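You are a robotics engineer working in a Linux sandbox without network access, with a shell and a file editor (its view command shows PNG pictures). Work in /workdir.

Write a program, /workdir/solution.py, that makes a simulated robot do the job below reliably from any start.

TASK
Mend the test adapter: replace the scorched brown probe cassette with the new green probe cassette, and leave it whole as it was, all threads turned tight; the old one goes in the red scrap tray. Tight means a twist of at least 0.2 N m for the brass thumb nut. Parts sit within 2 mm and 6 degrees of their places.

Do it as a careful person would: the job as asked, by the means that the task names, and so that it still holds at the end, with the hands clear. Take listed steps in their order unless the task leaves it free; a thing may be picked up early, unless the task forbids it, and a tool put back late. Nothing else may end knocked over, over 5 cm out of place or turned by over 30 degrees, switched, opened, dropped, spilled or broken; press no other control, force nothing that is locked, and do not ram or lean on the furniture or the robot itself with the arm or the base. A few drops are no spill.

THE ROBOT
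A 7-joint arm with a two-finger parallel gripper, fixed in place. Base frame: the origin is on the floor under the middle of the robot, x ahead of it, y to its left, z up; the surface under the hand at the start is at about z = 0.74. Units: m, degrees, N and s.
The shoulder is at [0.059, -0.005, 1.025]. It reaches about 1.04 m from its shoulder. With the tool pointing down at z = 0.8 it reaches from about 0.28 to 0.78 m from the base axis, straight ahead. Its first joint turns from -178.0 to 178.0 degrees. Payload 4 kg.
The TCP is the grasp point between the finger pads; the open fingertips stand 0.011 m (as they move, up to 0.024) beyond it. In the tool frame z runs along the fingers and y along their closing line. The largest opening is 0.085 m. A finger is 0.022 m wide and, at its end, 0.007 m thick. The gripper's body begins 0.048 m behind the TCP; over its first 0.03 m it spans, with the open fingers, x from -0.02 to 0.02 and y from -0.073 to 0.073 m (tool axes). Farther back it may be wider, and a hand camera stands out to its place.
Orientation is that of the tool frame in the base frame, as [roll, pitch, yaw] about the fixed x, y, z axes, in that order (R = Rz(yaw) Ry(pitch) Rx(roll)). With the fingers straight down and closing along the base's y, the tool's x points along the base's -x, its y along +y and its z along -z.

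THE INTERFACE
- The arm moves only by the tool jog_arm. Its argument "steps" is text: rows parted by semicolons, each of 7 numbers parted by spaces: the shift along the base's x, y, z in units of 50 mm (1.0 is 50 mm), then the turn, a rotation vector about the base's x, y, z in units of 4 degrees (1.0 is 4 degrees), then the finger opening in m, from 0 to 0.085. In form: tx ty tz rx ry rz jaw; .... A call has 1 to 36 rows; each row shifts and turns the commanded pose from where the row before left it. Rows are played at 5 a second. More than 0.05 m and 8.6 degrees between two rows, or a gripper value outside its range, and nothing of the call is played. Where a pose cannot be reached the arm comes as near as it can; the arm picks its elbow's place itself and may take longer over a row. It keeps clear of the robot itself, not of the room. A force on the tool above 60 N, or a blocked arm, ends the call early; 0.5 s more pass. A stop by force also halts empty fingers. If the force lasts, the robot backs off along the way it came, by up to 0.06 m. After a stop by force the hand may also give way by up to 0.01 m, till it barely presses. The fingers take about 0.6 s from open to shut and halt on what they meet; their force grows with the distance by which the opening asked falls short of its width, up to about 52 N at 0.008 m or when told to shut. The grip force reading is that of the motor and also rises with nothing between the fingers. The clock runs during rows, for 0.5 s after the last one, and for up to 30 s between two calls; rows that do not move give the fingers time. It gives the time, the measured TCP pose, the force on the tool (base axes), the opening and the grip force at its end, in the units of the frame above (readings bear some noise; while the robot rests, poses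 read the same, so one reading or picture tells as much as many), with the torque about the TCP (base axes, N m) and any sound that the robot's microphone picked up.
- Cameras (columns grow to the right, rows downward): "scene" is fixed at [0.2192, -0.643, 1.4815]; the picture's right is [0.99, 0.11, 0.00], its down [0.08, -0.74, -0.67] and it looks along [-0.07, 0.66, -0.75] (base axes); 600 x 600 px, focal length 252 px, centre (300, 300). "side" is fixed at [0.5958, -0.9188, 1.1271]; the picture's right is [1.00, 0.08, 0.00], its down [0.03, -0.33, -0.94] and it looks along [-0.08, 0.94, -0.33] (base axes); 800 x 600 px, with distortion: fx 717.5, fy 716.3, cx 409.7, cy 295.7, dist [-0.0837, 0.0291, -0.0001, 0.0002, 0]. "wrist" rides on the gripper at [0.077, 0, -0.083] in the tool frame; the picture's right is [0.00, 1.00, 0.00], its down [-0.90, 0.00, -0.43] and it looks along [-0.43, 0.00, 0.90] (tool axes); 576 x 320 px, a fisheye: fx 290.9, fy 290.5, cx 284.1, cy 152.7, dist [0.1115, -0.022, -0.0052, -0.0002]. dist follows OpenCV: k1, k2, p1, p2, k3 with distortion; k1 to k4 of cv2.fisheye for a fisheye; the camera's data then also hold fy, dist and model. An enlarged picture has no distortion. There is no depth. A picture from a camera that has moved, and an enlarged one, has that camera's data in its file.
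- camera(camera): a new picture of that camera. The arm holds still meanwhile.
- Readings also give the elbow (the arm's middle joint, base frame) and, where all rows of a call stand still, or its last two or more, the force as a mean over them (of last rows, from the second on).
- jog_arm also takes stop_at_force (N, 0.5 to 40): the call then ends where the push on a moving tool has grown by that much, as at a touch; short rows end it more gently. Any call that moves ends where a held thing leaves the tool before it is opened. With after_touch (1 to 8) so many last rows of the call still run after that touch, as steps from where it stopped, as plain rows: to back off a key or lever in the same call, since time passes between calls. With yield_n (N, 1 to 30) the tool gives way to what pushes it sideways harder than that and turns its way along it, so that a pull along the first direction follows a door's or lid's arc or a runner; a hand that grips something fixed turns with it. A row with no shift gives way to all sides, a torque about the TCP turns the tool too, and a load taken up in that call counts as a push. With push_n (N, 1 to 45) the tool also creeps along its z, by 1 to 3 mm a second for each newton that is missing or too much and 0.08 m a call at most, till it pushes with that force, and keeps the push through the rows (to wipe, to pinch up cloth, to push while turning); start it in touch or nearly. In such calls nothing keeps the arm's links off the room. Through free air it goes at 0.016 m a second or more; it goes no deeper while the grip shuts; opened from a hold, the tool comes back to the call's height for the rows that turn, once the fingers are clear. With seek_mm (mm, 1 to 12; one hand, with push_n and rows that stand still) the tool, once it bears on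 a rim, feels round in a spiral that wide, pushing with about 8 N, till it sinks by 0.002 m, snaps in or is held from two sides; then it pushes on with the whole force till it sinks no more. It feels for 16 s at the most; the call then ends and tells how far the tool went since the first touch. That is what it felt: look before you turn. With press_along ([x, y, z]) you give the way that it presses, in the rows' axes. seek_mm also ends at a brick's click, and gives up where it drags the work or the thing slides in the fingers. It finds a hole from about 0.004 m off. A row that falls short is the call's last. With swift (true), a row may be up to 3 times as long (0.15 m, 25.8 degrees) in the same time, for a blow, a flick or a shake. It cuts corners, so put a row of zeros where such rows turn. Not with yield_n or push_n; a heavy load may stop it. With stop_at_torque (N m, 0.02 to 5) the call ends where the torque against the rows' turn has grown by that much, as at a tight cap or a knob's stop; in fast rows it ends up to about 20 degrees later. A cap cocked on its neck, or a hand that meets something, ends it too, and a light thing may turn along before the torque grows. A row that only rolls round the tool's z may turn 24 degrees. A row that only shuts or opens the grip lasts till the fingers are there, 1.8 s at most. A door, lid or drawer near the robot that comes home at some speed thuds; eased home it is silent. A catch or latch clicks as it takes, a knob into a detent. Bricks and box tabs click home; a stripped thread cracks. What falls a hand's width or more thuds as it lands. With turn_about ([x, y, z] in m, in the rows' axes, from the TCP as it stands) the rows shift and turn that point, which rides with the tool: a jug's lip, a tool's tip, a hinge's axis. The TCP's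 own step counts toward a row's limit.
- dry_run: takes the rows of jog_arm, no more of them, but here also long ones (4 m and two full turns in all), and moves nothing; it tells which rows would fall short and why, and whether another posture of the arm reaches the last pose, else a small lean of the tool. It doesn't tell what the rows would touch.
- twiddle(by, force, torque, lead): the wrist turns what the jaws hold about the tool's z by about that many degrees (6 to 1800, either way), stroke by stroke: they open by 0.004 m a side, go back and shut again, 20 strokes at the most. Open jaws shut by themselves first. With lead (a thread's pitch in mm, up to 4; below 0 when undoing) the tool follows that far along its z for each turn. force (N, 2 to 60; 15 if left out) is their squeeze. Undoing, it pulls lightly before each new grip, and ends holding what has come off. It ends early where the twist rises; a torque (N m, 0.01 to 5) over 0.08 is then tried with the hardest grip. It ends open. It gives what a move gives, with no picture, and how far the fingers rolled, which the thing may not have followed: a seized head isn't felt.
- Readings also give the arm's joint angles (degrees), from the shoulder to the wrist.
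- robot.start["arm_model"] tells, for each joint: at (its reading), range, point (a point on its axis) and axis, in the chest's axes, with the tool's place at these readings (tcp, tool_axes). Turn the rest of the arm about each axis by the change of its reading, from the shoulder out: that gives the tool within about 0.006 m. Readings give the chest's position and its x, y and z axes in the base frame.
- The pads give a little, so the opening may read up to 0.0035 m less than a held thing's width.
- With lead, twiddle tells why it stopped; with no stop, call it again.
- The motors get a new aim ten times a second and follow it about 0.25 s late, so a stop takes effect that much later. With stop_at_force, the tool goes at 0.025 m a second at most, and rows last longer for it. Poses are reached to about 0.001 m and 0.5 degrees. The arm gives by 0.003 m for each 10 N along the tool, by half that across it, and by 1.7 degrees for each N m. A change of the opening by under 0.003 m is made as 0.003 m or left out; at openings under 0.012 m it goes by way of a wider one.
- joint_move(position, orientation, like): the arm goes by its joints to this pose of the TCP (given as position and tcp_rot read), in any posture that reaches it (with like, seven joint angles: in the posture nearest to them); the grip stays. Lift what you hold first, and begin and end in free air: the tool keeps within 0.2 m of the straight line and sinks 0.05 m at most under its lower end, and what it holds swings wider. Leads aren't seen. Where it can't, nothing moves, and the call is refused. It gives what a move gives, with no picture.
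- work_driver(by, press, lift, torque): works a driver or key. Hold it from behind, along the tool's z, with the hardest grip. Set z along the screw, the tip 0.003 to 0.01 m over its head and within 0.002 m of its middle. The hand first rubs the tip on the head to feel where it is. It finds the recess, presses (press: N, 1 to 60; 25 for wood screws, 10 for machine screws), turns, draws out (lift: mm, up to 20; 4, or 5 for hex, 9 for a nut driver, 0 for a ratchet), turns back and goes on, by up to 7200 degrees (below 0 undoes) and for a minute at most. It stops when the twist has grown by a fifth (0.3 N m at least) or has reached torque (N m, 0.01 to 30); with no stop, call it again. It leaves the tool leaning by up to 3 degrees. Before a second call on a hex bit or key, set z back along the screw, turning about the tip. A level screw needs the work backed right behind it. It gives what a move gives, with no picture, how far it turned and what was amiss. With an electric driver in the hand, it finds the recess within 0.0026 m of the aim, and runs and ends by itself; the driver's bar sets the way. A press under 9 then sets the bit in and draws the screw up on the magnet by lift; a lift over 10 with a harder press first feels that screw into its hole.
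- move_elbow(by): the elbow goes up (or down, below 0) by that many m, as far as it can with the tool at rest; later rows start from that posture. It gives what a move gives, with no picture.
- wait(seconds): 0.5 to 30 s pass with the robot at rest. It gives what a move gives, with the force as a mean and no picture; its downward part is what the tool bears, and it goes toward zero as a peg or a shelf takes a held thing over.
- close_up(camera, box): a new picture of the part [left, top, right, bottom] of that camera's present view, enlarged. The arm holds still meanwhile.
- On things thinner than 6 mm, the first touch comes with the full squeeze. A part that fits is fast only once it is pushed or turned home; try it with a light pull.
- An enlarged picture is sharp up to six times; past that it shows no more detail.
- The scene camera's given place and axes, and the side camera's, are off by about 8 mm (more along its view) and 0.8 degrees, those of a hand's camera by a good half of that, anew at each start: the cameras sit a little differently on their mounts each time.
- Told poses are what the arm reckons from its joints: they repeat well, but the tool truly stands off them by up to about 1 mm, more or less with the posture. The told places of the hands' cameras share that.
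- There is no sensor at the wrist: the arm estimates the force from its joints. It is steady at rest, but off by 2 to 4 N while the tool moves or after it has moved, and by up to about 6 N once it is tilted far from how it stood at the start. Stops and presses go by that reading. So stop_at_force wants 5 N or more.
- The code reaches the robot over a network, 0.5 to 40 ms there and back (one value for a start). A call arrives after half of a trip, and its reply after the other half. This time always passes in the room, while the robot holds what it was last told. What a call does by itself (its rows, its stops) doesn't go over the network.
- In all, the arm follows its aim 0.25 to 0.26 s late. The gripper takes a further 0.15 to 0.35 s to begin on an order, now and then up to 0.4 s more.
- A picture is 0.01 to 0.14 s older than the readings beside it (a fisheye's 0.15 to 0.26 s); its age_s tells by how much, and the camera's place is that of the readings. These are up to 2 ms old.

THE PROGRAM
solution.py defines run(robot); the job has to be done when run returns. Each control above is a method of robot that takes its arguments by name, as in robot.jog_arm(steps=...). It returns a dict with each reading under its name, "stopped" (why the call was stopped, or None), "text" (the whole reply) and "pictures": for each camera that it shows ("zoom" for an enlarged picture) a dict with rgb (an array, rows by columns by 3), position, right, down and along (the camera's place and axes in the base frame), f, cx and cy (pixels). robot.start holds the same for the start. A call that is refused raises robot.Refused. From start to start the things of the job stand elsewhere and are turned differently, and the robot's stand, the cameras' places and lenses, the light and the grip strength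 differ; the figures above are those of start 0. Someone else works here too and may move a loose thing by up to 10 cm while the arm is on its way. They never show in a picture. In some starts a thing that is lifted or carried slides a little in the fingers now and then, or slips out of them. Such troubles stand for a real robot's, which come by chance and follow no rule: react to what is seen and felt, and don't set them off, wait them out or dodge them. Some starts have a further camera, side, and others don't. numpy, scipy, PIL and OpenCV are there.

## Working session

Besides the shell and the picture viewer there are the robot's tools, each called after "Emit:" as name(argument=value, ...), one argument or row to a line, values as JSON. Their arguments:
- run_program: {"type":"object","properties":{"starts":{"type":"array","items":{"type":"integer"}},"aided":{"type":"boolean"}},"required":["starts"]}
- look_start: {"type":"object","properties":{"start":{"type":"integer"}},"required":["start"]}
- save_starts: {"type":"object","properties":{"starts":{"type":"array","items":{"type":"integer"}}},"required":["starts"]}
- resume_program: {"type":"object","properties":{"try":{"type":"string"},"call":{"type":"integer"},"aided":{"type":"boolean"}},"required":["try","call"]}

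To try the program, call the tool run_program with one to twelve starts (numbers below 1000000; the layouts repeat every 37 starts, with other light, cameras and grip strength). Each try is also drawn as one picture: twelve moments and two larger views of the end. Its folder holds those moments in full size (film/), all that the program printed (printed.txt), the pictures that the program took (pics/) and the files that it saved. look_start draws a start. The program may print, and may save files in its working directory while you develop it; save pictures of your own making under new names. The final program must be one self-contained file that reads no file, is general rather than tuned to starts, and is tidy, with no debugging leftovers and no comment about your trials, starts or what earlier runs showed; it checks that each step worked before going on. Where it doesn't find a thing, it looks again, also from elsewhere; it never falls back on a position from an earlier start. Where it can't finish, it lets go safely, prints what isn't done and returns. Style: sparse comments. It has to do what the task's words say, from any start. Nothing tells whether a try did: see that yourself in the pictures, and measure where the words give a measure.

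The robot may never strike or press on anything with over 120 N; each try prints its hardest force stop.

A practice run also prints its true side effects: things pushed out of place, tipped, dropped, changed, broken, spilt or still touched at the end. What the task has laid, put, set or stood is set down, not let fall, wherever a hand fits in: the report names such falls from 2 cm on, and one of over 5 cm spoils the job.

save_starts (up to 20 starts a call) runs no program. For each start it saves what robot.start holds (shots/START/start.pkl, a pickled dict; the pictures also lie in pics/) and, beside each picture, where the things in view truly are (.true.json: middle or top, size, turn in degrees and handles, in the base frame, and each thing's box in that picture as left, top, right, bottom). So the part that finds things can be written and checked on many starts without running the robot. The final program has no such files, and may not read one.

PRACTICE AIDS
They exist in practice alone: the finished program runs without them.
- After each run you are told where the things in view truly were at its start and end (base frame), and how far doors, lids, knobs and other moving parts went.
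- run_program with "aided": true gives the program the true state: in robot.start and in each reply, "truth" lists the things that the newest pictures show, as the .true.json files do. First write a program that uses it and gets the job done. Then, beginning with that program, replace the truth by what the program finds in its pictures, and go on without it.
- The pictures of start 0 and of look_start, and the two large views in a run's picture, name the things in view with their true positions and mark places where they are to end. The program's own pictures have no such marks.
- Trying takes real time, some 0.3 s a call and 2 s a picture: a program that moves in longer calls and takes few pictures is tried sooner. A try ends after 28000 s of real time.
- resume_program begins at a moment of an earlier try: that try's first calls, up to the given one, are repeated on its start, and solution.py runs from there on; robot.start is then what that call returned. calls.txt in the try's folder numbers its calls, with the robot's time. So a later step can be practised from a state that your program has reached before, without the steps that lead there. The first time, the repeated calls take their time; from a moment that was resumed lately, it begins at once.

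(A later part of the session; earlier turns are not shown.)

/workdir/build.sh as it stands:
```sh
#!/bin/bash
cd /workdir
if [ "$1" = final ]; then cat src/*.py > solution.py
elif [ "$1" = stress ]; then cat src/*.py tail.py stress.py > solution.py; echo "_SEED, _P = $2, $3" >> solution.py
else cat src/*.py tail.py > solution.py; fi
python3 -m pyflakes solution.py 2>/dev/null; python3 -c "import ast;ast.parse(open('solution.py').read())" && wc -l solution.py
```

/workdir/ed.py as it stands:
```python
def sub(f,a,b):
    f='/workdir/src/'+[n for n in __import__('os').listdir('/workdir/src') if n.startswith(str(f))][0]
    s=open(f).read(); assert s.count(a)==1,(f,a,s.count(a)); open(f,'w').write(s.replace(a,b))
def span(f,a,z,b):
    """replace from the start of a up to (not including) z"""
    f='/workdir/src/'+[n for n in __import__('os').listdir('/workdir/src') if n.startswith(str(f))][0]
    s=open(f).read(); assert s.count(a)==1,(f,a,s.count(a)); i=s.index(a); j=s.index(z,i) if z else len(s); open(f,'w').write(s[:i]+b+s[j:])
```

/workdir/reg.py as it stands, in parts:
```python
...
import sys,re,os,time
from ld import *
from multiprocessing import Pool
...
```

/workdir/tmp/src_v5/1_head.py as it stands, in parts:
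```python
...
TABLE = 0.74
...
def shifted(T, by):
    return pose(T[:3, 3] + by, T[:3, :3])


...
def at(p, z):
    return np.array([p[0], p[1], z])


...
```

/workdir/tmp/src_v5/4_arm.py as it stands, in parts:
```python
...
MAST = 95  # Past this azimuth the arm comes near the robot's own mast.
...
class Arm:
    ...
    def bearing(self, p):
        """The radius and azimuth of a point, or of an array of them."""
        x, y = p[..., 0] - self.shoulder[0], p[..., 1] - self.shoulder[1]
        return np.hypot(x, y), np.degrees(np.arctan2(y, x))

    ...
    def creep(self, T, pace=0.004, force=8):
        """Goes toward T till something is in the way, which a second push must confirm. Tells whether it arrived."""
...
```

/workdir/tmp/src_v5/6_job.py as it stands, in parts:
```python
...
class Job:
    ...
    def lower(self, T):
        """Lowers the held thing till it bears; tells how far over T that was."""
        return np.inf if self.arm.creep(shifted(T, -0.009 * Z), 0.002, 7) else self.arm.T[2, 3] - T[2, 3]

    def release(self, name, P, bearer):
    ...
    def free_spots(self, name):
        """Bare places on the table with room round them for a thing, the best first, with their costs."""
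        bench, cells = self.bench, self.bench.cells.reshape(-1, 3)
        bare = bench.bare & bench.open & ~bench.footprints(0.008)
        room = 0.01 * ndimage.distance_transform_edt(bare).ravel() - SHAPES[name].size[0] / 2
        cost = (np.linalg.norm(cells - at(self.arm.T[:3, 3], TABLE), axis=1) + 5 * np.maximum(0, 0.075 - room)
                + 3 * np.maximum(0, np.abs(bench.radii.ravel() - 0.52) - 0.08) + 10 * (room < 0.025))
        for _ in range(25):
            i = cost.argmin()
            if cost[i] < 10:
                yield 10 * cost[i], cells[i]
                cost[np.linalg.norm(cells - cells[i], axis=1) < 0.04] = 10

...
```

Emit:
run_program(
  starts=[3517,4810,2354,9,7,20023,20007,20022,20038,20036,20017,20024],
  aided=true,
)

```text
start 3517: the program ran to its end; ended at 1581 s after 467 calls; force stops 0; side effects: none; picture: runs/029_start3517/film.png
truly, at the start (base frame, m): grey test adapter middle [0.518, 0.471, 0.778], turned -84.0 degrees; green probe cassette middle [0.42, 0.64, 0.755], turned 172.0 degrees; blue clamping frame middle [0.519, 0.471, 0.799], turned -84.0 degrees; brass thumb nut middle [0.512, 0.536, 0.812], turned -84.0 degrees; brass thumb nut middle [0.525, 0.405, 0.812], turned -84.0 degrees; scorched brown probe cassette middle [0.519, 0.471, 0.789], turned -84.0 degrees; red scrap tray top [0.753, 0.343, 0.744], turned -45.0 degrees
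truly, at the end (base frame, m): grey test adapter middle [0.518, 0.47, 0.778], turned -85.0 degrees; green probe cassette middle [0.519, 0.47, 0.789], turned 95.0 degrees; blue clamping frame middle [0.519, 0.471, 0.799], turned -85.0 degrees; brass thumb nut middle [0.513, 0.536, 0.812], turned -152.0 degrees; brass thumb nut middle [0.525, 0.405, 0.812], turned 76.0 degrees; scorched brown probe cassette middle [0.742, 0.352, 0.759], turned 135.0 degrees; red scrap tray top [0.753, 0.343, 0.744], turned -45.0 degrees
Trouble: stopped in row 8: the held thing left the tool; the commanded pose is now the measured one.
Trouble: stopped in row 5: the held thing left the tool; the commanded pose is now the measured one.
Done.
real 728 s, 80 views

start 4810: the program ran to its end; ended at 1354 s after 372 calls; force stops 0; side effects: none; picture: runs/029_start4810/film.png
truly, at the start (base frame, m): grey test adapter middle [0.509, -0.082, 0.778], turned -70.0 degrees; green probe cassette middle [0.44, 0.126, 0.755], turned 58.0 degrees; blue clamping frame middle [0.51, -0.082, 0.799], turned -70.0 degrees; brass thumb nut middle [0.487, -0.02, 0.812], turned -70.0 degrees; brass thumb nut middle [0.533, -0.144, 0.812], turned -70.0 degrees; scorched brown probe cassette middle [0.51, -0.082, 0.789], turned -70.0 degrees; red scrap tray top [0.575, -0.34, 0.744], turned -90.0 degrees; red scrap tray middle [0.575, -0.34, 0.755], turned -90.0 degrees
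truly, at the end (base frame, m): grey test adapter middle [0.509, -0.082, 0.778], turned -70.0 degrees; green probe cassette middle [0.51, -0.082, 0.789], turned -70.0 degrees; blue clamping frame middle [0.511, -0.082, 0.799], turned -70.0 degrees; brass thumb nut middle [0.487, -0.02, 0.812], turned 154.0 degrees; brass thumb nut middle [0.533, -0.144, 0.812], turned 114.0 degrees; scorched brown probe cassette middle [0.575, -0.34, 0.759], turned -90.0 degrees; red scrap tray top [0.575, -0.34, 0.744], turned -90.0 degrees; leaflet middle [0.838, -0.167, 0.873], turned -71.0 degrees
Done.
real 655 s, 65 views

start 2354: the program ran to its end; ended at 1538 s after 451 calls; force stops 0; side effects: none; picture: runs/029_start2354/film.png
truly, at the start (base frame, m): grey test adapter middle [0.563, 0.33, 0.778], turned -10.0 degrees; green probe cassette middle [0.6, 0.622, 0.755], turned 19.0 degrees; blue clamping frame middle [0.563, 0.331, 0.799], turned -10.0 degrees; brass thumb nut middle [0.498, 0.342, 0.812], turned -10.0 degrees; brass thumb nut middle [0.628, 0.32, 0.812], turned -10.0 degrees; scorched brown probe cassette middle [0.563, 0.331, 0.789], turned -10.0 degrees; red scrap tray top [0.753, 0.202, 0.744], turned -45.0 degrees
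truly, at the end (base frame, m): grey test adapter middle [0.563, 0.331, 0.778], turned -10.0 degrees; green probe cassette middle [0.563, 0.332, 0.789], turned 170.0 degrees; blue clamping frame middle [0.563, 0.332, 0.799], turned -10.0 degrees; brass thumb nut middle [0.498, 0.343, 0.812], turned 176.0 degrees; brass thumb nut middle [0.628, 0.32, 0.812], turned -74.0 degrees; scorched brown probe cassette middle [0.766, 0.192, 0.759], turned -45.0 degrees; red scrap tray top [0.753, 0.202, 0.744], turned -45.0 degrees
Trouble: stopped in row 6: the held thing left the tool; the commanded pose is now the measured one.
Trouble: stopped in row 11: the held thing left the tool; the commanded pose is now the measured one.
Trouble: the clamping frame is not between the fingers.
Done.
real 852 s, 94 views

start 9: the program ran to its end; ended at 1530 s after 451 calls; force stops 0; side effects: none; picture: runs/029_start9/film.png
truly, at the start (base frame, m): grey test adapter middle [0.501, 0.562, 0.778], turned -30.0 degrees; green probe cassette middle [0.675, 0.309, 0.755], turned 131.0 degrees; blue clamping frame middle [0.501, 0.563, 0.799], turned -30.0 degrees; brass thumb nut middle [0.444, 0.596, 0.812], turned -30.0 degrees; brass thumb nut middle [0.558, 0.53, 0.812], turned -30.0 degrees; scorched brown probe cassette middle [0.501, 0.563, 0.789], turned -30.0 degrees; red scrap tray top [0.45, 0.32, 0.744], turned 50.0 degrees; red scrap tray middle [0.45, 0.32, 0.755], turned 50.0 degrees
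truly, at the end (base frame, m): grey test adapter middle [0.498, 0.559, 0.778], turned -29.0 degrees; green probe cassette middle [0.498, 0.559, 0.789], turned 151.0 degrees; blue clamping frame middle [0.499, 0.559, 0.799], turned -29.0 degrees; brass thumb nut middle [0.441, 0.591, 0.812], turned -176.0 degrees; brass thumb nut middle [0.556, 0.527, 0.812], turned -94.0 degrees; scorched brown probe cassette middle [0.45, 0.32, 0.759], turned 50.0 degrees; red scrap tray top [0.45, 0.32, 0.744], turned 50.0 degrees; red scrap tray middle [0.45, 0.32, 0.755], turned 50.0 degrees
Trouble: the clamping frame is not between the fingers.
Trouble: stopped in row 10: the held thing left the tool; the commanded pose is now the measured one.
Done.
real 790 s, 84 views

start 7: the program ran to its end; ended at 1559 s after 448 calls; force stops 0; side effects: none; picture: runs/029_start7/film.png
truly, at the start (base frame, m): grey test adapter middle [0.135, 0.687, 0.778], turned -8.0 degrees; green probe cassette middle [0.251, 0.456, 0.755], turned 123.0 degrees; blue clamping frame middle [0.135, 0.688, 0.799], turned -8.0 degrees; brass thumb nut middle [0.069, 0.698, 0.812], turned -8.0 degrees; brass thumb nut middle [0.2, 0.678, 0.812], turned -8.0 degrees; scorched brown probe cassette middle [0.135, 0.688, 0.789], turned -8.0 degrees; red scrap tray top [0.39, 0.575, 0.744], turned 0.0 degrees
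truly, at the end (base frame, m): grey test adapter middle [0.134, 0.687, 0.778], turned -8.0 degrees; green probe cassette middle [0.135, 0.688, 0.789], turned 172.0 degrees; blue clamping frame middle [0.134, 0.688, 0.799], turned -9.0 degrees; brass thumb nut middle [0.069, 0.698, 0.812], turned 104.0 degrees; brass thumb nut middle [0.2, 0.678, 0.812], turned -88.0 degrees; scorched brown probe cassette middle [0.391, 0.575, 0.759], turned 180.0 degrees; red scrap tray top [0.39, 0.575, 0.744], turned 0.0 degrees; red scrap tray middle [0.39, 0.575, 0.755], turned 0.0 degrees
Trouble: stopped in row 12: the held thing left the tool; the commanded pose is now the measured one.
Trouble: stopped in row 13: the held thing left the tool; the commanded pose is now the measured one.
Trouble: stopped in row 6: the held thing left the tool; the commanded pose is now the measured one.
Done.
real 802 s, 91 views

start 20023: the program ran to its end; ended at 1564 s after 457 calls; force stops 0; side effects: none; picture: runs/029_start20023/film.png
truly, at the start (base frame, m): grey test adapter middle [0.581, 0.261, 0.778], turned -46.0 degrees; green probe cassette middle [0.471, 0.58, 0.755], turned -95.0 degrees; blue clamping frame middle [0.581, 0.261, 0.799], turned -46.0 degrees; brass thumb nut middle [0.535, 0.309, 0.812], turned -46.0 degrees; brass thumb nut middle [0.627, 0.214, 0.812], turned -46.0 degrees; scorched brown probe cassette middle [0.581, 0.261, 0.789], turned -46.0 degrees; red scrap tray top [0.617, 0.497, 0.744], turned -68.0 degrees; red scrap tray middle [0.617, 0.497, 0.755], turned -68.0 degrees
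truly, at the end (base frame, m): grey test adapter middle [0.581, 0.261, 0.778], turned -46.0 degrees; green probe cassette middle [0.582, 0.261, 0.789], turned -46.0 degrees; blue clamping frame middle [0.582, 0.262, 0.799], turned -46.0 degrees; brass thumb nut middle [0.535, 0.309, 0.812], turned 140.0 degrees; brass thumb nut middle [0.627, 0.214, 0.812], turned -38.0 degrees; scorched brown probe cassette middle [0.616, 0.498, 0.759], turned -68.0 degrees; red scrap tray top [0.617, 0.497, 0.744], turned -68.0 degrees; red scrap tray middle [0.617, 0.497, 0.755], turned -68.0 degrees
Trouble: the brown cassette does not go into the tray.
Trouble: stopped in row 7: the held thing left the tool; the commanded pose is now the measured one.
Done.
real 734 s, 85 views

start 20007: the program ran to its end; ended at 1363 s after 348 calls; force stops 0; side effects: none; picture: runs/029_start20007/film.png
truly, at the start (base frame, m): grey test adapter middle [0.423, 0.219, 0.778], turned -26.0 degrees; green probe cassette middle [0.272, 0.398, 0.755], turned -70.0 degrees; blue clamping frame middle [0.423, 0.219, 0.799], turned -26.0 degrees; brass thumb nut middle [0.364, 0.248, 0.812], turned -26.0 degrees; brass thumb nut middle [0.483, 0.191, 0.812], turned -26.0 degrees; scorched brown probe cassette middle [0.423, 0.219, 0.789], turned -26.0 degrees; red scrap tray top [0.647, 0.237, 0.744], turned -45.0 degrees; red scrap tray middle [0.647, 0.237, 0.755], turned -45.0 degrees
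truly, at the end (base frame, m): grey test adapter middle [0.423, 0.218, 0.778], turned -25.0 degrees; green probe cassette middle [0.423, 0.219, 0.789], turned 155.0 degrees; blue clamping frame middle [0.423, 0.219, 0.799], turned -25.0 degrees; brass thumb nut middle [0.364, 0.247, 0.812], turned -16.0 degrees; brass thumb nut middle [0.483, 0.191, 0.812], turned 180.0 degrees; scorched brown probe cassette middle [0.647, 0.237, 0.759], turned -45.0 degrees; red scrap tray top [0.647, 0.237, 0.744], turned -45.0 degrees; red scrap tray middle [0.647, 0.237, 0.755], turned -45.0 degrees
Done.
real 657 s, 65 views

start 20022: the program ran to its end; ended at 1371 s after 364 calls; force stops 0; side effects: none; picture: runs/029_start20022/film.png
truly, at the start (base frame, m): grey test adapter middle [0.555, 0.443, 0.778], turned 4.0 degrees; green probe cassette middle [0.321, 0.484, 0.755], turned -59.0 degrees; blue clamping frame middle [0.555, 0.444, 0.799], turned 4.0 degrees; brass thumb nut middle [0.489, 0.439, 0.812], turned 4.0 degrees; brass thumb nut middle [0.621, 0.448, 0.812], turned 4.0 degrees; scorched brown probe cassette middle [0.555, 0.444, 0.789], turned 4.0 degrees; red scrap tray top [0.647, 0.237, 0.744], turned -45.0 degrees; red scrap tray middle [0.647, 0.237, 0.755], turned -45.0 degrees
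truly, at the end (base frame, m): grey test adapter middle [0.551, 0.44, 0.778], turned 5.0 degrees; green probe cassette middle [0.551, 0.441, 0.789], turned -175.0 degrees; blue clamping frame middle [0.552, 0.441, 0.799], turned 5.0 degrees; brass thumb nut middle [0.486, 0.435, 0.812], turned -31.0 degrees; brass thumb nut middle [0.617, 0.447, 0.812], turned 75.0 degrees; scorched brown probe cassette middle [0.647, 0.236, 0.759], turned -45.0 degrees; red scrap tray top [0.647, 0.237, 0.744], turned -45.0 degrees; red scrap tray middle [0.647, 0.237, 0.755], turned -45.0 degrees
Done.
real 675 s, 71 views

start 20038: the program ran to its end; ended at 1369 s after 349 calls; force stops 0; side effects: none; picture: runs/029_start20038/film.png
truly, at the start (base frame, m): grey test adapter middle [0.381, 0.422, 0.778], turned -5.0 degrees; green probe cassette middle [0.45, 0.653, 0.755], turned 171.0 degrees; blue clamping frame middle [0.381, 0.422, 0.799], turned -5.0 degrees; brass thumb nut middle [0.315, 0.428, 0.812], turned -5.0 degrees; brass thumb nut middle [0.446, 0.417, 0.812], turned -5.0 degrees; scorched brown probe cassette middle [0.381, 0.422, 0.789], turned -5.0 degrees; red scrap tray top [0.612, 0.272, 0.744], turned -45.0 degrees; red scrap tray middle [0.612, 0.272, 0.755], turned -45.0 degrees
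truly, at the end (base frame, m): grey test adapter middle [0.381, 0.421, 0.778], turned -5.0 degrees; green probe cassette middle [0.381, 0.422, 0.789], turned 175.0 degrees; blue clamping frame middle [0.381, 0.422, 0.799], turned -5.0 degrees; brass thumb nut middle [0.315, 0.428, 0.812], turned -164.0 degrees; brass thumb nut middle [0.447, 0.416, 0.812], turned -180.0 degrees; scorched brown probe cassette middle [0.612, 0.273, 0.759], turned -45.0 degrees; red scrap tray top [0.612, 0.272, 0.744], turned -45.0 degrees; red scrap tray middle [0.612, 0.272, 0.755], turned -45.0 degrees
Done.
real 645 s, 65 views

start 20036: the program ran to its end; ended at 1891 s after 612 calls; force stops 0; side effects: none; picture: runs/029_start20036/film.png
truly, at the start (base frame, m): grey test adapter middle [0.591, 0.414, 0.778], turned -104.0 degrees; green probe cassette middle [0.364, 0.451, 0.755], turned 56.0 degrees; blue clamping frame middle [0.592, 0.414, 0.799], turned -104.0 degrees; brass thumb nut middle [0.608, 0.478, 0.812], turned -104.0 degrees; brass thumb nut middle [0.576, 0.35, 0.812], turned -104.0 degrees; scorched brown probe cassette middle [0.592, 0.414, 0.789], turned -104.0 degrees; red scrap tray top [0.753, 0.202, 0.744], turned -45.0 degrees
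truly, at the end (base frame, m): grey test adapter middle [0.591, 0.41, 0.778], turned -104.0 degrees; green probe cassette middle [0.591, 0.41, 0.789], turned 76.0 degrees; blue clamping frame middle [0.591, 0.41, 0.799], turned -104.0 degrees; brass thumb nut middle [0.607, 0.474, 0.812], turned 53.0 degrees; brass thumb nut middle [0.576, 0.346, 0.812], turned -113.0 degrees; scorched brown probe cassette middle [0.754, 0.201, 0.759], turned 135.0 degrees; red scrap tray top [0.753, 0.202, 0.744], turned -45.0 degrees
Trouble: stopped in row 6: the held thing left the tool; the commanded pose is now the measured one.
Trouble: stopped in row 10: the held thing left the tool; the commanded pose is now the measured one.
Trouble: stopped in row 3: the held thing left the tool; the commanded pose is now the measured one.
Trouble: stopped in row 5: the held thing left the tool; the commanded pose is now the measured one.
Trouble: stopped in row 15: the held thing left the tool; the commanded pose is now the measured one.
Done.
real 946 s, 126 views

start 20017: the program ran to its end; ended at 1474 s after 408 calls; force stops 0; side effects: none; picture: runs/029_start20017/film.png
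truly, at the start (base frame, m): grey test adapter middle [0.509, -0.082, 0.778], turned -70.0 degrees; green probe cassette middle [0.44, 0.126, 0.755], turned 58.0 degrees; blue clamping frame middle [0.51, -0.082, 0.799], turned -70.0 degrees; brass thumb nut middle [0.487, -0.02, 0.812], turned -70.0 degrees; brass thumb nut middle [0.533, -0.144, 0.812], turned -70.0 degrees; scorched brown probe cassette middle [0.51, -0.082, 0.789], turned -70.0 degrees; red scrap tray top [0.575, -0.34, 0.744], turned -90.0 degrees; red scrap tray middle [0.575, -0.34, 0.755], turned -90.0 degrees; leaflet middle [0.838, -0.167, 0.873], turned -71.0 degrees
truly, at the end (base frame, m): grey test adapter middle [0.51, -0.082, 0.778], turned -70.0 degrees; green probe cassette middle [0.511, -0.082, 0.789], turned 110.0 degrees; blue clamping frame middle [0.511, -0.081, 0.799], turned -70.0 degrees; brass thumb nut middle [0.488, -0.02, 0.812], turned -32.0 degrees; brass thumb nut middle [0.533, -0.143, 0.812], turned -154.0 degrees; scorched brown probe cassette middle [0.576, -0.34, 0.759], turned -90.0 degrees; red scrap tray top [0.575, -0.34, 0.744], turned -90.0 degrees; leaflet middle [0.838, -0.167, 0.873], turned -71.0 degrees
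Trouble: the green cassette is not between the fingers.
Trouble: stopped in row 10: the held thing left the tool; the commanded pose is now the measured one.
Done.
real 691 s, 77 views

start 20024: the program ran to its end; ended at 1351 s after 360 calls; force stops 0; side effects: none; picture: runs/029_start20024/film.png
truly, at the start (base frame, m): grey test adapter middle [0.135, 0.687, 0.778], turned -8.0 degrees; green probe cassette middle [0.251, 0.456, 0.755], turned 123.0 degrees; blue clamping frame middle [0.135, 0.688, 0.799], turned -8.0 degrees; brass thumb nut middle [0.069, 0.698, 0.812], turned -8.0 degrees; brass thumb nut middle [0.2, 0.678, 0.812], turned -8.0 degrees; scorched brown probe cassette middle [0.135, 0.688, 0.789], turned -8.0 degrees; red scrap tray top [0.39, 0.575, 0.744], turned 0.0 degrees
truly, at the end (base frame, m): grey test adapter middle [0.135, 0.687, 0.778], turned -8.0 degrees; green probe cassette middle [0.134, 0.688, 0.789], turned 171.0 degrees; blue clamping frame middle [0.134, 0.688, 0.799], turned -8.0 degrees; brass thumb nut middle [0.069, 0.698, 0.812], turned -85.0 degrees; brass thumb nut middle [0.2, 0.678, 0.812], turned -86.0 degrees; scorched brown probe cassette middle [0.39, 0.575, 0.759], turned -180.0 degrees; red scrap tray top [0.39, 0.575, 0.744], turned 0.0 degrees; red scrap tray middle [0.39, 0.575, 0.755], turned 0.0 degrees
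Trouble: the clamping frame is not between the fingers.
Trouble: stopped in row 9: the arm was blocked (arm near the robot's body); the commanded pose is now the measured one.
Trouble: stopped in row 6: the arm was blocked (arm near the robot's body); the commanded pose is now the measured one.
Trouble: stopped in row 5: the arm was blocked (arm near the robot's body); the commanded pose is now the measured one.
Done.
real 688 s, 77 views
```

```bash
cd /workdir && cat tmp/reg_wb.txt; grep -n -B14 -A3 "arm was blocked" runs/029_start20024/log.txt | cut -c1-210 | head -75
```

```text
382-  . jog_arm 8 12 t 707.0 [0.0402, 0.4097, 0.7872] [-179.9, -0.1, 92.5] F [2.9, -0.3, 2.3] w 0.0853 J3 -4.9 J7 -5.1  
383-  . jog_arm 17 12 t 710.9 [0.0403, 0.4095, 0.8598] [-179.9, -0.1, 92.5] F [2.4, 0.2, 1.1] w 0.0853 J3 -6.6 J7 -4.2  
384-> search frame
385-  < choose . = [<0.0402 0.4099 0.9600 y42.7 t0.0>] (0.1s)
386-  . jog_arm 9 t 713.3 [0.0399, 0.4102, 0.9609] [180.0, -0.2, 42.8] F [2.4, 0.4, 0.8] w 0.0853 J3 4.1 J7 -48.4  
387-  . jog_arm 3 t 714.4 [0.0399, 0.4101, 0.9597] [180.0, -0.2, 42.8] F [2.8, 0.0, 1.1] w 0.0853 J3 4.1 J7 -48.4  
388-  . camera v38
389-  < choose . = [<0.0402 0.4099 0.9600 y142.7 t0.0>] (0.1s)
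390-  . jog_arm 15 t 718.4 [0.0402, 0.4099, 0.959] [-179.9, -0.1, 142.8] F [0.6, -0.8, 1.5] w 0.0853 J3 -14.6 J7 44.8  
391-  . jog_arm 3 t 719.5 [0.0402, 0.41, 0.9602] [-179.9, -0.1, 142.8] F [0.8, -1.4, 1.4] w 0.0853 J3 -14.6 J7 44.8  
392-  . camera v39
393-  < sightings frame [v38 v39] [0.0402, 0.4099, 0.76] 0.25 = [<-0.0378 0.4249 0.7500 y84.0 t0.0>] (6.0s)
394-  > recognise frame <-0.0378 0.4249 0.7500 y84.0 t0.0>
395-    < choose . = [<-0.0378 0.4249 0.8970 y47.9 t0.0>] (0.3s)
396:    . jog_arm 14 t 723.4 [-0.0067, 0.4207, 0.9229] [-179.9, -0.1, 85.2] F [2.6, 0.9, 2.7] w 0.0853 J3 -6.5 J7 -16.7 stopped in row 9: the arm was blocked (arm near the robot's body) {'stops so far': 1}
397:  ! recognise Trouble("stopped in row 9: the arm was blocked (arm near the robot's body); the commanded pose is now the measured one")
398:! search Trouble("stopped in row 9: the arm was blocked (arm near the robot's body); the commanded pose is now the measured one")
399-> free_hand
400-  . wait 0.5 t 724.4 [-0.0064, 0.4206, 0.9228] [-179.9, -0.1, 85.2] F [2.5, 1.0, 2.7] w 0.0853 J3 -6.5 J7 -16.6  {'stops so far': 1}
401-  . jog_arm 3 t 725.5 [-0.0064, 0.4206, 0.9228] [-179.9, -0.1, 85.2] F [2.5, 1.0, 2.7] w 0.0853 J3 -6.5 J7 -16.6  {'stops so far': 1}
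402-> search frame
403-  < choose . = [<0.0402 0.4099 0.9600 y92.7 t0.0>] (0.2s)
404-  . jog_arm 5 t 727.1 [0.0405, 0.4095, 0.9595] [-180.0, 0.2, 92.6] F [1.5, 0.3, 2.3] w 0.0853 J3 -7.9 J7 -3.0  {'stops so far': 1}
405-  . camera v40
406-  < choose . = [<0.0402 0.4099 0.9600 y92.7 t0.0>] (0.4s)
407-  . jog_arm 3 t 728.7 [0.0405, 0.4095, 0.9595] [-180.0, 0.2, 92.6] F [1.3, 0.4, 2.3] w 0.0853 J3 -7.9 J7 -3.0  {'stops so far': 1}
408-  . camera v41
409-  < sightings frame [v40 v41] [0.0402, 0.4099, 0.76] 0.25 = [<-0.0438 0.4219 0.7400 y84.0 t0.0>] (3.7s)
410-  > recognise frame <-0.0438 0.4219 0.7400 y84.0 t0.0>
411-    < choose . = [<-0.0438 0.4219 0.8870 y8.8 t-0.0>] (0.1s)
412:    . jog_arm 13 t 731.6 [0.012, 0.4155, 0.9349] [-180.0, -0.1, 64.0] F [1.7, 0.7, 2.1] w 0.0853 J3 -3.2 J7 -33.9 stopped in row 6: the arm was blocked (arm near the robot's body) {'stops so far': 2}
413:  ! recognise Trouble("stopped in row 6: the arm was blocked (arm near the robot's body); the commanded pose is now the measured one")
414:! search Trouble("stopped in row 6: the arm was blocked (arm near the robot's body); the commanded pose is now the measured one")
415-> free_hand
416-  . wait 0.5 t 732.6 [0.0122, 0.4156, 0.9351] [-180.0, -0.1, 64.0] F [1.7, 0.7, 2.3] w 0.0853 J3 -3.2 J7 -33.8  {'stops so far': 2}
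417-  . jog_arm 3 t 733.8 [0.0122, 0.4156, 0.935] [-180.0, -0.1, 64.0] F [1.6, 0.7, 2.3] w 0.0853 J3 -3.2 J7 -33.8  {'stops so far': 2}
418-> search frame
419-  < choose . = [<0.0419 0.3753 0.9570 y42.3 t-10.0>] (0.3s)
420-  . jog_arm 5 t 735.3 [0.042, 0.375, 0.9574] [-172.3, -6.5, 42.2] F [2.9, -0.3, 2.1] w 0.0853 J3 0.8 J7 -49.7  {'stops so far': 2}
421-  . camera v42
422-  < choose . = [<0.0419 0.3753 0.9570 y143.2 t-10.0>] (0.0s)
423-  . jog_arm 15 t 739.2 [0.0416, 0.3752, 0.9569] [172.3, -6.5, 143.1] F [3.2, -0.4, 1.1] w 0.0853 J3 -15.7 J7 46.1  {'stops so far': 2}
424-  . camera v43
425-  < sightings frame [v42 v43] [0.0402, 0.4099, 0.76] 0.25 = [<-0.0408 0.4249 0.7400 y84.0 t0.0>] (7.5s)
426-  > recognise frame <-0.0408 0.4249 0.7400 y84.0 t0.0>
427-    < choose . = [<-0.0408 0.4249 0.8870 y88.3 t0.0>] (0.3s)
428:    . jog_arm 9 t 742.4 [0.0041, 0.4017, 0.9233] [178.5, -4.6, 116.3] F [1.9, -0.2, 1.4] w 0.0853 J3 -8.3 J7 14.9 stopped in row 5: the arm was blocked (arm near the robot's body) {'stops so far': 3}
429:  ! recognise Trouble("stopped in row 5: the arm was blocked (arm near the robot's body); the commanded pose is now the measured one")
430:! search Trouble("stopped in row 5: the arm was blocked (arm near the robot's body); the commanded pose is now the measured one")
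431-> free_hand
432-  . wait 0.5 t 743.4 [0.0043, 0.4017, 0.9238] [178.5, -4.7, 116.4] F [1.7, -0.4, 1.2] w 0.0853 J3 -8.3 J7 15.0  {'stops so far': 3}
433-  . jog_arm 3 t 744.5 [0.0043, 0.4017, 0.9237] [178.5, -4.6, 116.4] F [1.7, -0.5, 1.2] w 0.0853 J3 -8.3 J7 15.1  {'stops so far': 3}
```

```bash
cd /workdir && grep -n -B26 -A3 "does not go into the tray" runs/029_start20023/log.txt | cut -c1-210 | head -40
```

```text
317-      . jog_arm 8 12 t 699.5 [0.5823, 0.2624, 0.8547] [180.0, 0.0, -46.1] F [0.6, -1.1, -3.5] w 0.0481 J3 10.9 J7 -66.5  
318-          TRUTH old [([0.582, 0.262, 0.842], -46.0, 0)]
319-      . jog_arm 4 12 t 700.8 [0.5823, 0.2624, 0.8632] [180.0, 0.0, -46.1] F [-0.1, 0.4, -3.0] w 0.0481 J3 11.0 J7 -66.6  
320-          TRUTH old [([0.582, 0.262, 0.851], -46.0, 0)]
321-      . close_up v29
322-        fit [v29] brown n 105 score 0.94 <0.5839 0.2629 0.8353 y133.7 t0.2> d [1.1, 1.1, -0.4] (0.1s)
323-      < feel v29 = 0.001569 (0.2s)
324-    < lift = True (3.0s)
325-  < choose . . = [<0.6246 0.4833 0.7746 y111.3 t-3.9> <0.6243 0.4846 0.7440 y-68.9 t0.0>] (0.4s)
326-  . jog_arm 22 t 705.9 [0.6174, 0.4771, 0.8661] [176.5, -1.3, 111.2] F [1.1, -0.1, -4.4] w 0.0481 J3 -17.4 J7 68.3  
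327-      TRUTH old [([0.618, 0.478, 0.854], 111.0, 4)]
328-  . camera v30
329-    fit [v30] brown n 105 score 0.98 <0.6185 0.4784 0.8383 y-69.1 t3.6> d [1.5, -0.0, 0.1] (0.1s)
330-  < feel v30 = 0.001454 (0.2s)
331-  fit [v30] red n 5 score 1.00 <0.6177 0.4972 0.7400 y111.4 t0.0> d [-0.6, -0.9, 0.0] (0.1s)
332-  < choose . . = [<0.6225 0.4823 0.7745 y111.7 t-4.1> <0.6237 0.4837 0.7440 y-68.6 t0.0>] (0.3s)
333-  . jog_arm 3 t 707.5 [0.6175, 0.4784, 0.8661] [176.5, -1.3, 111.6] F [1.0, -0.5, -3.2] w 0.0481 J3 -17.4 J7 68.9  
334-      TRUTH old [([0.618, 0.479, 0.854], 112.0, 4)]
335-  . jog_arm 13 8 t 710.6 [0.6219, 0.4826, 0.8122] [176.5, -1.3, 111.6] F [-0.3, -0.1, -3.6] w 0.0481 J3 -17.1 J7 68.3  
336-      TRUTH old [([0.622, 0.483, 0.8], 112.0, 4)]
337-  . jog_arm 8 8 t 712.7 [0.6216, 0.4831, 0.7865] [176.5, -1.3, 111.6] F [-0.5, -1.2, -1.7] w 0.0481 J3 -16.9 J7 67.8  
338-      TRUTH old [([0.622, 0.484, 0.774], 112.0, 4)]
339-  > lower <0.6225 0.4823 0.7745 y111.7 t-4.1>
340-    . jog_arm 13 7 t 715.8 [0.6226, 0.4828, 0.7733] [176.5, -0.8, 111.6] F [0.1, -1.1, 4.7] w 0.0481 J3 -16.5 J7 67.6  
341-        TRUTH old [([0.623, 0.484, 0.761], 112.0, 3)]
342-  < lower = inf (1.0s)
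343:! scrap Trouble('the brown cassette does not go into the tray')
344-> free_hand
345-  . wait 0.5 t 716.8 [0.6227, 0.4827, 0.7732] [176.4, -0.8, 111.6] F [0.3, -1.1, 4.8] w 0.0481 J3 -16.5 J7 67.6  
346-  > park old
```

```bash
cd /workdir && grep -n -A1 -B1 "715.8" runs/029_start20023/calls.txt | cut -c1-600; sed -n 346,375p runs/029_start20023/log.txt | cut -c1-190; echo; sed -n 434,475p runs/029_start20024/log.txt | grep -v TRUTH | cut -c1-170
```

```text
174-174 712.7 s jog_arm
175:175 715.8 s jog_arm
176-176 716.8 s wait
  > park old
    < choose . . = [<0.3800 0.4797 0.7679 y56.6 t-0.1> <0.3800 0.4799 0.7400 y-123.7 t0.0>] (7.9s)
    . jog_arm 8 12 t 721.2 [0.6221, 0.4828, 0.7916] [176.2, -1.4, 111.7] F [1.3, -2.4, -1.5] w 0.0481 J3 -16.8 J7 67.8  
        TRUTH old [([0.623, 0.484, 0.779], 112.0, 4)]
    . jog_arm 18 12 t 725.3 [0.6172, 0.4795, 0.8663] [176.2, -1.4, 111.7] F [0.2, -2.3, -4.0] w 0.0481 J3 -16.7 J7 68.7  
        TRUTH old [([0.618, 0.48, 0.854], 112.0, 4)]
    . jog_arm 11 t 728.0 [0.379, 0.4811, 0.8633] [-180.0, 0.1, 56.7] F [-0.9, -0.4, -2.6] w 0.0481 J3 -7.7 J7 -3.9  
        TRUTH old [([0.379, 0.481, 0.851], 57.0, 0)]
    . jog_arm 3 t 729.1 [0.38, 0.4798, 0.8641] [-179.9, 0.1, 56.7] F [-1.1, 0.3, -2.4] w 0.0481 J3 -7.7 J7 -3.8  
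        TRUTH old [([0.38, 0.48, 0.852], 57.0, 0)]
    . jog_arm 3 t 730.2 [0.3798, 0.48, 0.8627] [-179.9, 0.1, 56.7] F [-1.0, 0.6, -2.5] w 0.0481 J3 -7.7 J7 -3.8  
        TRUTH old [([0.38, 0.48, 0.85], 57.0, 0)]
    . camera v31
      fit [v31] brown n 105 score 0.89 <0.3800 0.4809 0.8347 y-123.6 t0.1> d [0.3, 0.7, -0.1] (0.2s)
    < feel v31 = 0.000781 (0.2s)
    . jog_arm 3 t 731.6 [0.3798, 0.48, 0.8627] [-179.9, 0.1, 56.7] F [-0.9, 0.8, -2.4] w 0.0481 J3 -7.7 J7 -3.8  
    . jog_arm 14 8 t 735.0 [0.3804, 0.4794, 0.8043] [-179.9, 0.1, 56.7] F [1.3, -2.6, -1.6] w 0.0481 J3 -7.3 J7 -4.2  
        TRUTH old [([0.38, 0.479, 0.792], 57.0, 0)]
    . jog_arm 8 8 t 737.0 [0.3797, 0.4793, 0.7787] [-179.9, 0.1, 56.7] F [-1.2, -0.5, -2.8] w 0.0481 J3 -7.1 J7 -4.5  
        TRUTH old [([0.38, 0.479, 0.767], 57.0, 0)]
    > lower <0.3800 0.4797 0.7679 y56.6 t-0.1>
      . jog_arm 13 7 t 739.5 [0.3808, 0.4799, 0.7676] [179.8, -0.1, 56.6] F [-1.4, -1.2, -1.1] w 0.0481 J3 -6.8 J7 -4.7 stopped in row 10: TOUCH 
          TRUTH old [([0.381, 0.48, 0.755], 57.0, 0)]
      . jog_arm 7 7 t 740.9 [0.3803, 0.4795, 0.7677] [179.8, -0.1, 56.6] F [-0.8, -1.5, -1.0] w 0.0481 J3 -6.8 J7 -4.7 stopped in row 4: TOUCH 
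          TRUTH old [([0.38, 0.48, 0.756], 57.0, 0)]
    < lower = -0.0001537 (1.2s)
    > release old <0.3800 0.4799 0.7400 y-123.7 t0.0> table
      . jog_arm 3 t 742.4 [0.3803, 0.4796, 0.7678] [179.8, -0.1, 56.6] F [0.2, -1.1, -1.8] w 0.0605 J3 -6.8 J7 -4.7  
          TRUTH old [([0.38, 0.48, 0.755], 57.0, 0)]
      . jog_arm 8 12 t 744.5 [0.3804, 0.4792, 0.7926] [179.8, -0.1, 56.6] F [0.4, -0.6, -1.7] w 0.0605 J3 -7.1 J7 -4.6  

> search frame
  < choose . = [<0.0419 0.3753 0.9570 y92.7 t-10.0>] (0.2s)
  . jog_arm 6 t 746.3 [0.042, 0.3753, 0.957] [180.0, -10.1, 92.9] F [3.2, -1.2, 0.1] w 0.0853 J3 -3.9 J7 -0.4  {'stops so far': 3}
  . camera v44
  < choose . = [<0.0419 0.3753 0.9570 y92.7 t-10.0>] (0.3s)
  . jog_arm 3 t 747.8 [0.042, 0.3754, 0.957] [180.0, -10.1, 92.9] F [3.3, -1.3, 0.0] w 0.0853 J3 -4.0 J7 -0.4  {'stops so far': 3}
  . camera v45
  < sightings frame [v44 v45] [0.0402, 0.4099, 0.76] 0.25 = [<-0.0408 0.4249 0.7500 y84.0 t0.0>] (4.8s)
  > recognise frame <-0.0408 0.4249 0.7500 y84.0 t0.0>
    < choose . = [<-0.0351 0.4010 0.8948 y47.9 t-10.0>] (0.4s)
    . jog_arm 8 t 752.6 [-0.0348, 0.401, 0.8952] [-171.8, -5.6, 47.9] F [2.3, -1.8, 1.1] w 0.0853 J3 -13.9 J7 -63.1  {'stops so far': 3}
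    . close_up v46
    < choose . = [<-0.0408 0.4249 0.8970 y158.3 t-0.0>] (0.3s)
    . jog_arm 16 t 756.6 [-0.0399, 0.4249, 0.897] [-179.8, 0.1, 158.2] F [1.1, 0.1, 1.8] w 0.0853 J3 -42.7 J7 30.3  {'stops so far': 3}
    . jog_arm 3 t 757.7 [-0.041, 0.4252, 0.897] [-179.9, 0.1, 158.1] F [1.2, -0.2, 1.9] w 0.0853 J3 -42.7 J7 30.2  {'stops so far': 3}
    . close_up v47
    < sightings frame [v46 v47] [-0.0408, 0.4249, 0.755] 0.142 = [<-0.0408 0.4219 0.7400 y84.0 t0.0>] (2.0s)
    fit [v46 v47] blue n 21 score 0.92 <-0.0408 0.4233 0.7399 y83.2 t0.2> d [-0.0, 0.5, -0.5] (9.3s)
  < recognise = True (22.3s)
> put_on frame
  > take frame
    > approach frame
      < choose . . = [<-0.0408 0.4225 0.7622 y83.3 t-0.0> 0.076 [<0.0000 0.0000 0.0050 y180.0 t-0.0> 0.054 0.003 0.003]] (1.5s)
      . jog_arm 12 t 766.8 [-0.0416, 0.4231, 0.86] [180.0, 0.0, 83.4] F [1.5, 0.4, 1.7] w 0.076 J3 -20.9 J7 -33.7  {'stops so far': 3}
      . jog_arm 3 t 767.9 [-0.0405, 0.4228, 0.8598] [180.0, 0.0, 83.5] F [1.0, -0.2, 1.8] w 0.076 J3 -20.9 J7 -33.6  {'stops so far': 3}
      . close_up v48
      fit [v48] blue n 5 score 0.95 <-0.0410 0.4233 0.7400 y83.2 t0.0> d [-0.2, 0.8, -0.0] (0.1s)
      . jog_arm 3 t 769.4 [-0.0401, 0.4235, 0.8599] [180.0, 0.1, 83.5] F [0.9, -0.4, 1.9] w 0.076 J3 -20.9 J7 -33.5  {'stops so far': 3}
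      . jog_arm 3 t 770.5 [-0.0412, 0.424, 0.8598] [180.0, 0.1, 83.5] F [1.0, -0.5, 1.4] w 0.076 J3 -20.9 J7 -33.6  {'stops so far': 3}
      . jog_arm 17 8 t 774.4 [-0.0414, 0.4237, 0.7875] [180.0, 0.1, 83.5] F [2.7, 0.0, 1.8] w 0.076 J3 -17.3 J7 -36.9  {'stops so far': 3}
      . jog_arm 8 8 t 776.6 [-0.0414, 0.424, 0.7625] [180.0, 0.0, 83.4] F [1.6, -1.8, 2.3] w 0.076 J3 -15.7 J7 -37.9  {'stops so far': 3}
    > shut_on frame
      . close_up v49
      fit [v49] blue n 5 score 0.69 <-0.0408 0.4230 0.7400 y83.2 t0.0> d [0.2, -0.3, -0.0] (0.5s)
      . jog_arm 3 t 778.5 [-0.0412, 0.424, 0.7626] [-179.9, 0.0, 83.4] F [1.7, -0.8, 3.3] w 0.054 J3 -15.7 J7 -37.9  {'stops so far': 3}
    > lift frame <-0.0408 0.4230 0.7400 y83.2 t0.0>
      . jog_arm 12 8 t 781.4 [-0.0413, 0.4232, 0.7902] [180.0, 0.0, 83.4] F [0.6, 0.1, 0.4] w 0.054 J3 -17.3 J7 -36.8  {'stops so far': 3}
      . jog_arm 8 12 t 783.5 [-0.0414, 0.4238, 0.816] [180.0, 0.0, 83.4] F [1.2, 0.4, -2.6] w 0.054 J3 -18.7 J7 -35.6  {'stops so far': 3}
      . jog_arm 11 12 t 786.3 [-0.042, 0.4235, 0.8596] [180.0, 0.0, 83.4] F [2.6, -0.1, 0.4] w 0.054 J3 -20.8 J7 -33.7  {'stops so far': 3}
```

```bash
cd /workdir && grep -h "< lower = inf" -B3 runs/0{19,20,21,22,23,24,29}_start*/log.txt | grep -v TRUTH | cut -c1-170 | head -40; grep -h "< lower" runs/0{21,23,29}_start*/log.txt | wc -l; grep -c "near the robot's body" runs/0*/log.txt | grep -v ":0"
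```

```text
  > lower <0.6225 0.4823 0.7745 y111.7 t-4.1>
    . jog_arm 13 7 t 715.8 [0.6226, 0.4828, 0.7733] [176.5, -0.8, 111.6] F [0.1, -1.1, 4.7] w 0.0481 J3 -16.5 J7 67.6  
  < lower = inf (1.0s)
310
runs/020_start12/log.txt:3
runs/029_start20024/log.txt:9
```

```bash
cd /workdir && python3 - <<'EOF'
from ed import *
sub(6,'''        return np.inf if self.arm.creep(shifted(T, -0.009 * Z), 0.002, 7) else self.arm.T[2, 3] - T[2, 3]
''','''        untouched = self.arm.creep(shifted(T, -0.009 * Z), 0.002, 7)
        over = self.arm.T[2, 3] - T[2, 3]
        return np.inf if untouched and over < -0.004 else over
''')
sub(6,'''        cost = (np.linalg.norm(cells - at(self.arm.T[:3, 3], TABLE), axis=1) + 5 * np.maximum(0, 0.075 - room)
                + 3 * np.maximum(0, np.abs(bench.radii.ravel() - 0.52) - 0.08) + 10 * (room < 0.025))
''','''        radii, azimuths = self.arm.bearing(cells)
        cost = np.linalg.norm(cells - at(self.arm.T[:3, 3], TABLE), axis=1) + 10 * (room < 0.025)
        cost += 5 * np.maximum(0, 0.075 - room) + 3 * np.maximum(0, np.abs(radii - 0.52) - 0.08)
        cost += 0.015 * np.maximum(0, azimuths - (MAST - 20))
''')
EOF
grep -n "close_up\|> put_on new\|> scrap\|> seat new" runs/029_start20017/log.txt | sed -n 18,44p | tr '\n' ' '; cat tmp/reg_wb.txt
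```

```text
257:      . close_up v23 259:> scrap 265:  . close_up v24 272:      . close_up v25 279:      . close_up v26 289:      . close_up v27 322:    . close_up v29 325:> put_on new 331:      . close_up v30 339:      . close_up v31 363:    . close_up v34 367:    . close_up v35 371:> put_on new 376:      . close_up v36 383:      . close_up v37 394:      . close_up v38 398:  > seat new 402:    . close_up v39 408:    . close_up v40 425:      . close_up v41 435:      . close_up v42 441:      . close_up v43 469:    . close_up v46 472:    . close_up v47 482:      . close_up v48 489:      . close_up v49 500:      . close_up v50 BAD 016_15:85 nut1 0.71 err [-0.9, 0.3, -0.7] tilt 180/157 z 0.819 table 8.1s
BAD 016_15:102 nut1 MISSED 0.77 truth ([0.606, -0.17, 0.748], -29.0, 0)
BAD 016_4:106 nut1 nothing there: True 0.58
BAD 016_4:131 nut2 MISSED 0.44 truth ([0.656, -0.009, 0.812], -88.0, 0)
BAD 016_8:15 nut1 MISSED -9.00 truth ([0.574, -0.003, 0.812], -58.0, 0)
BAD 019_30:24 adapter MISSED -0.22 truth ([0.426, -0.058, 0.778], -100.0, 0)
BAD 019_7:94 nut1 nothing there: True 0.57
BAD 020_23:103 nut1 0.73 err [0.7, 2.6, 2.7] tilt 159/180 z 0.748 table 17.0s
BAD 020_7:39 frame nothing there: True 0.92
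252 of 261
```

```bash
cd /workdir && python3 ld.py 029_start20017 3 0.8 -25 -26 -36 -37 -40 -41 && sed 's/^from ld import \*/from ld import *\nRun.tint=lambda s: np.ones(3)/' reg.py > reg0.py && OMP_NUM_THREADS=1 python3 reg0.py test '016_start15:(85|102) |016_start4:(106|131) |016_start8:15 |019_start30:24 |019_start7:94 |020_start23:103 |020_start7:39 ' -v
```

```text
BAD 016_15:85 nut1 0.71 err [-0.9, 0.3, -0.7] tilt 180/157 z 0.819 table 12.3s
BAD 016_15:102 nut1 MISSED 0.77 truth ([0.606, -0.17, 0.748], -29.0, 0)
BAD 016_4:106 nut1 nothing there: True 0.58
BAD 016_4:131 nut2 MISSED 0.44 truth ([0.656, -0.009, 0.812], -88.0, 0)
BAD 016_8:15 nut1 MISSED -9.00 truth ([0.574, -0.003, 0.812], -58.0, 0)
BAD 019_30:24 adapter MISSED -0.22 truth ([0.426, -0.058, 0.778], -100.0, 0)
BAD 019_7:94 nut1 nothing there: True 0.57
BAD 020_23:103 nut1 0.73 err [0.7, 2.6, 2.7] tilt 159/180 z 0.748 table 11.8s
BAD 020_7:39 frame nothing there: True 0.92
0 of 9
```

View /workdir/tmp/a.png

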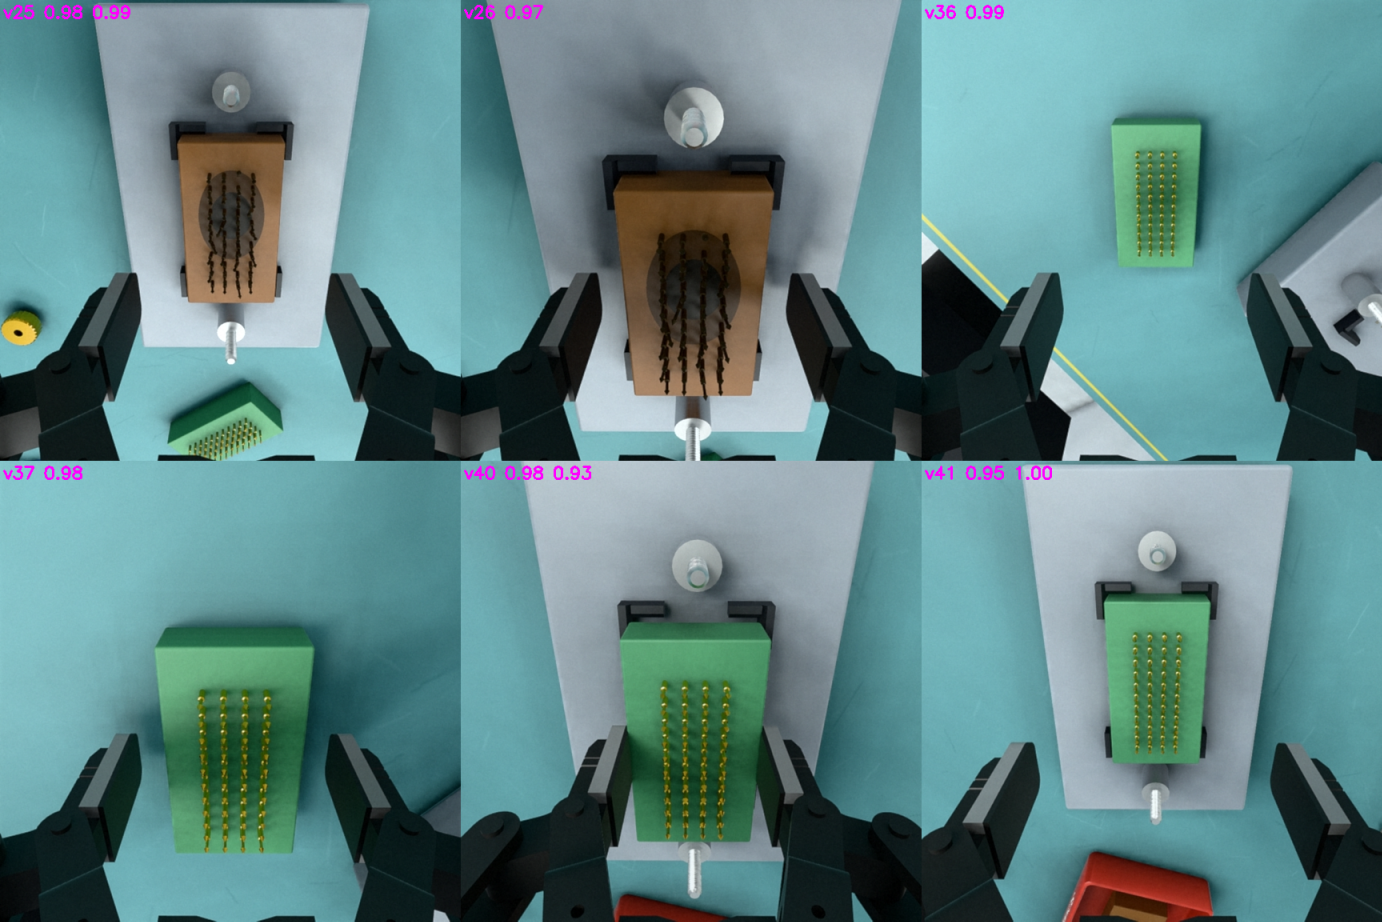

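```bash
cd /workdir && rm -f reg0.py && ./build.sh final && cp -r src tmp/src_v6 && awk 'length>120' solution.py | wc -l && grep -n "open(\|pickle\|truth" solution.py
```

```text
1699 solution.py
0
```

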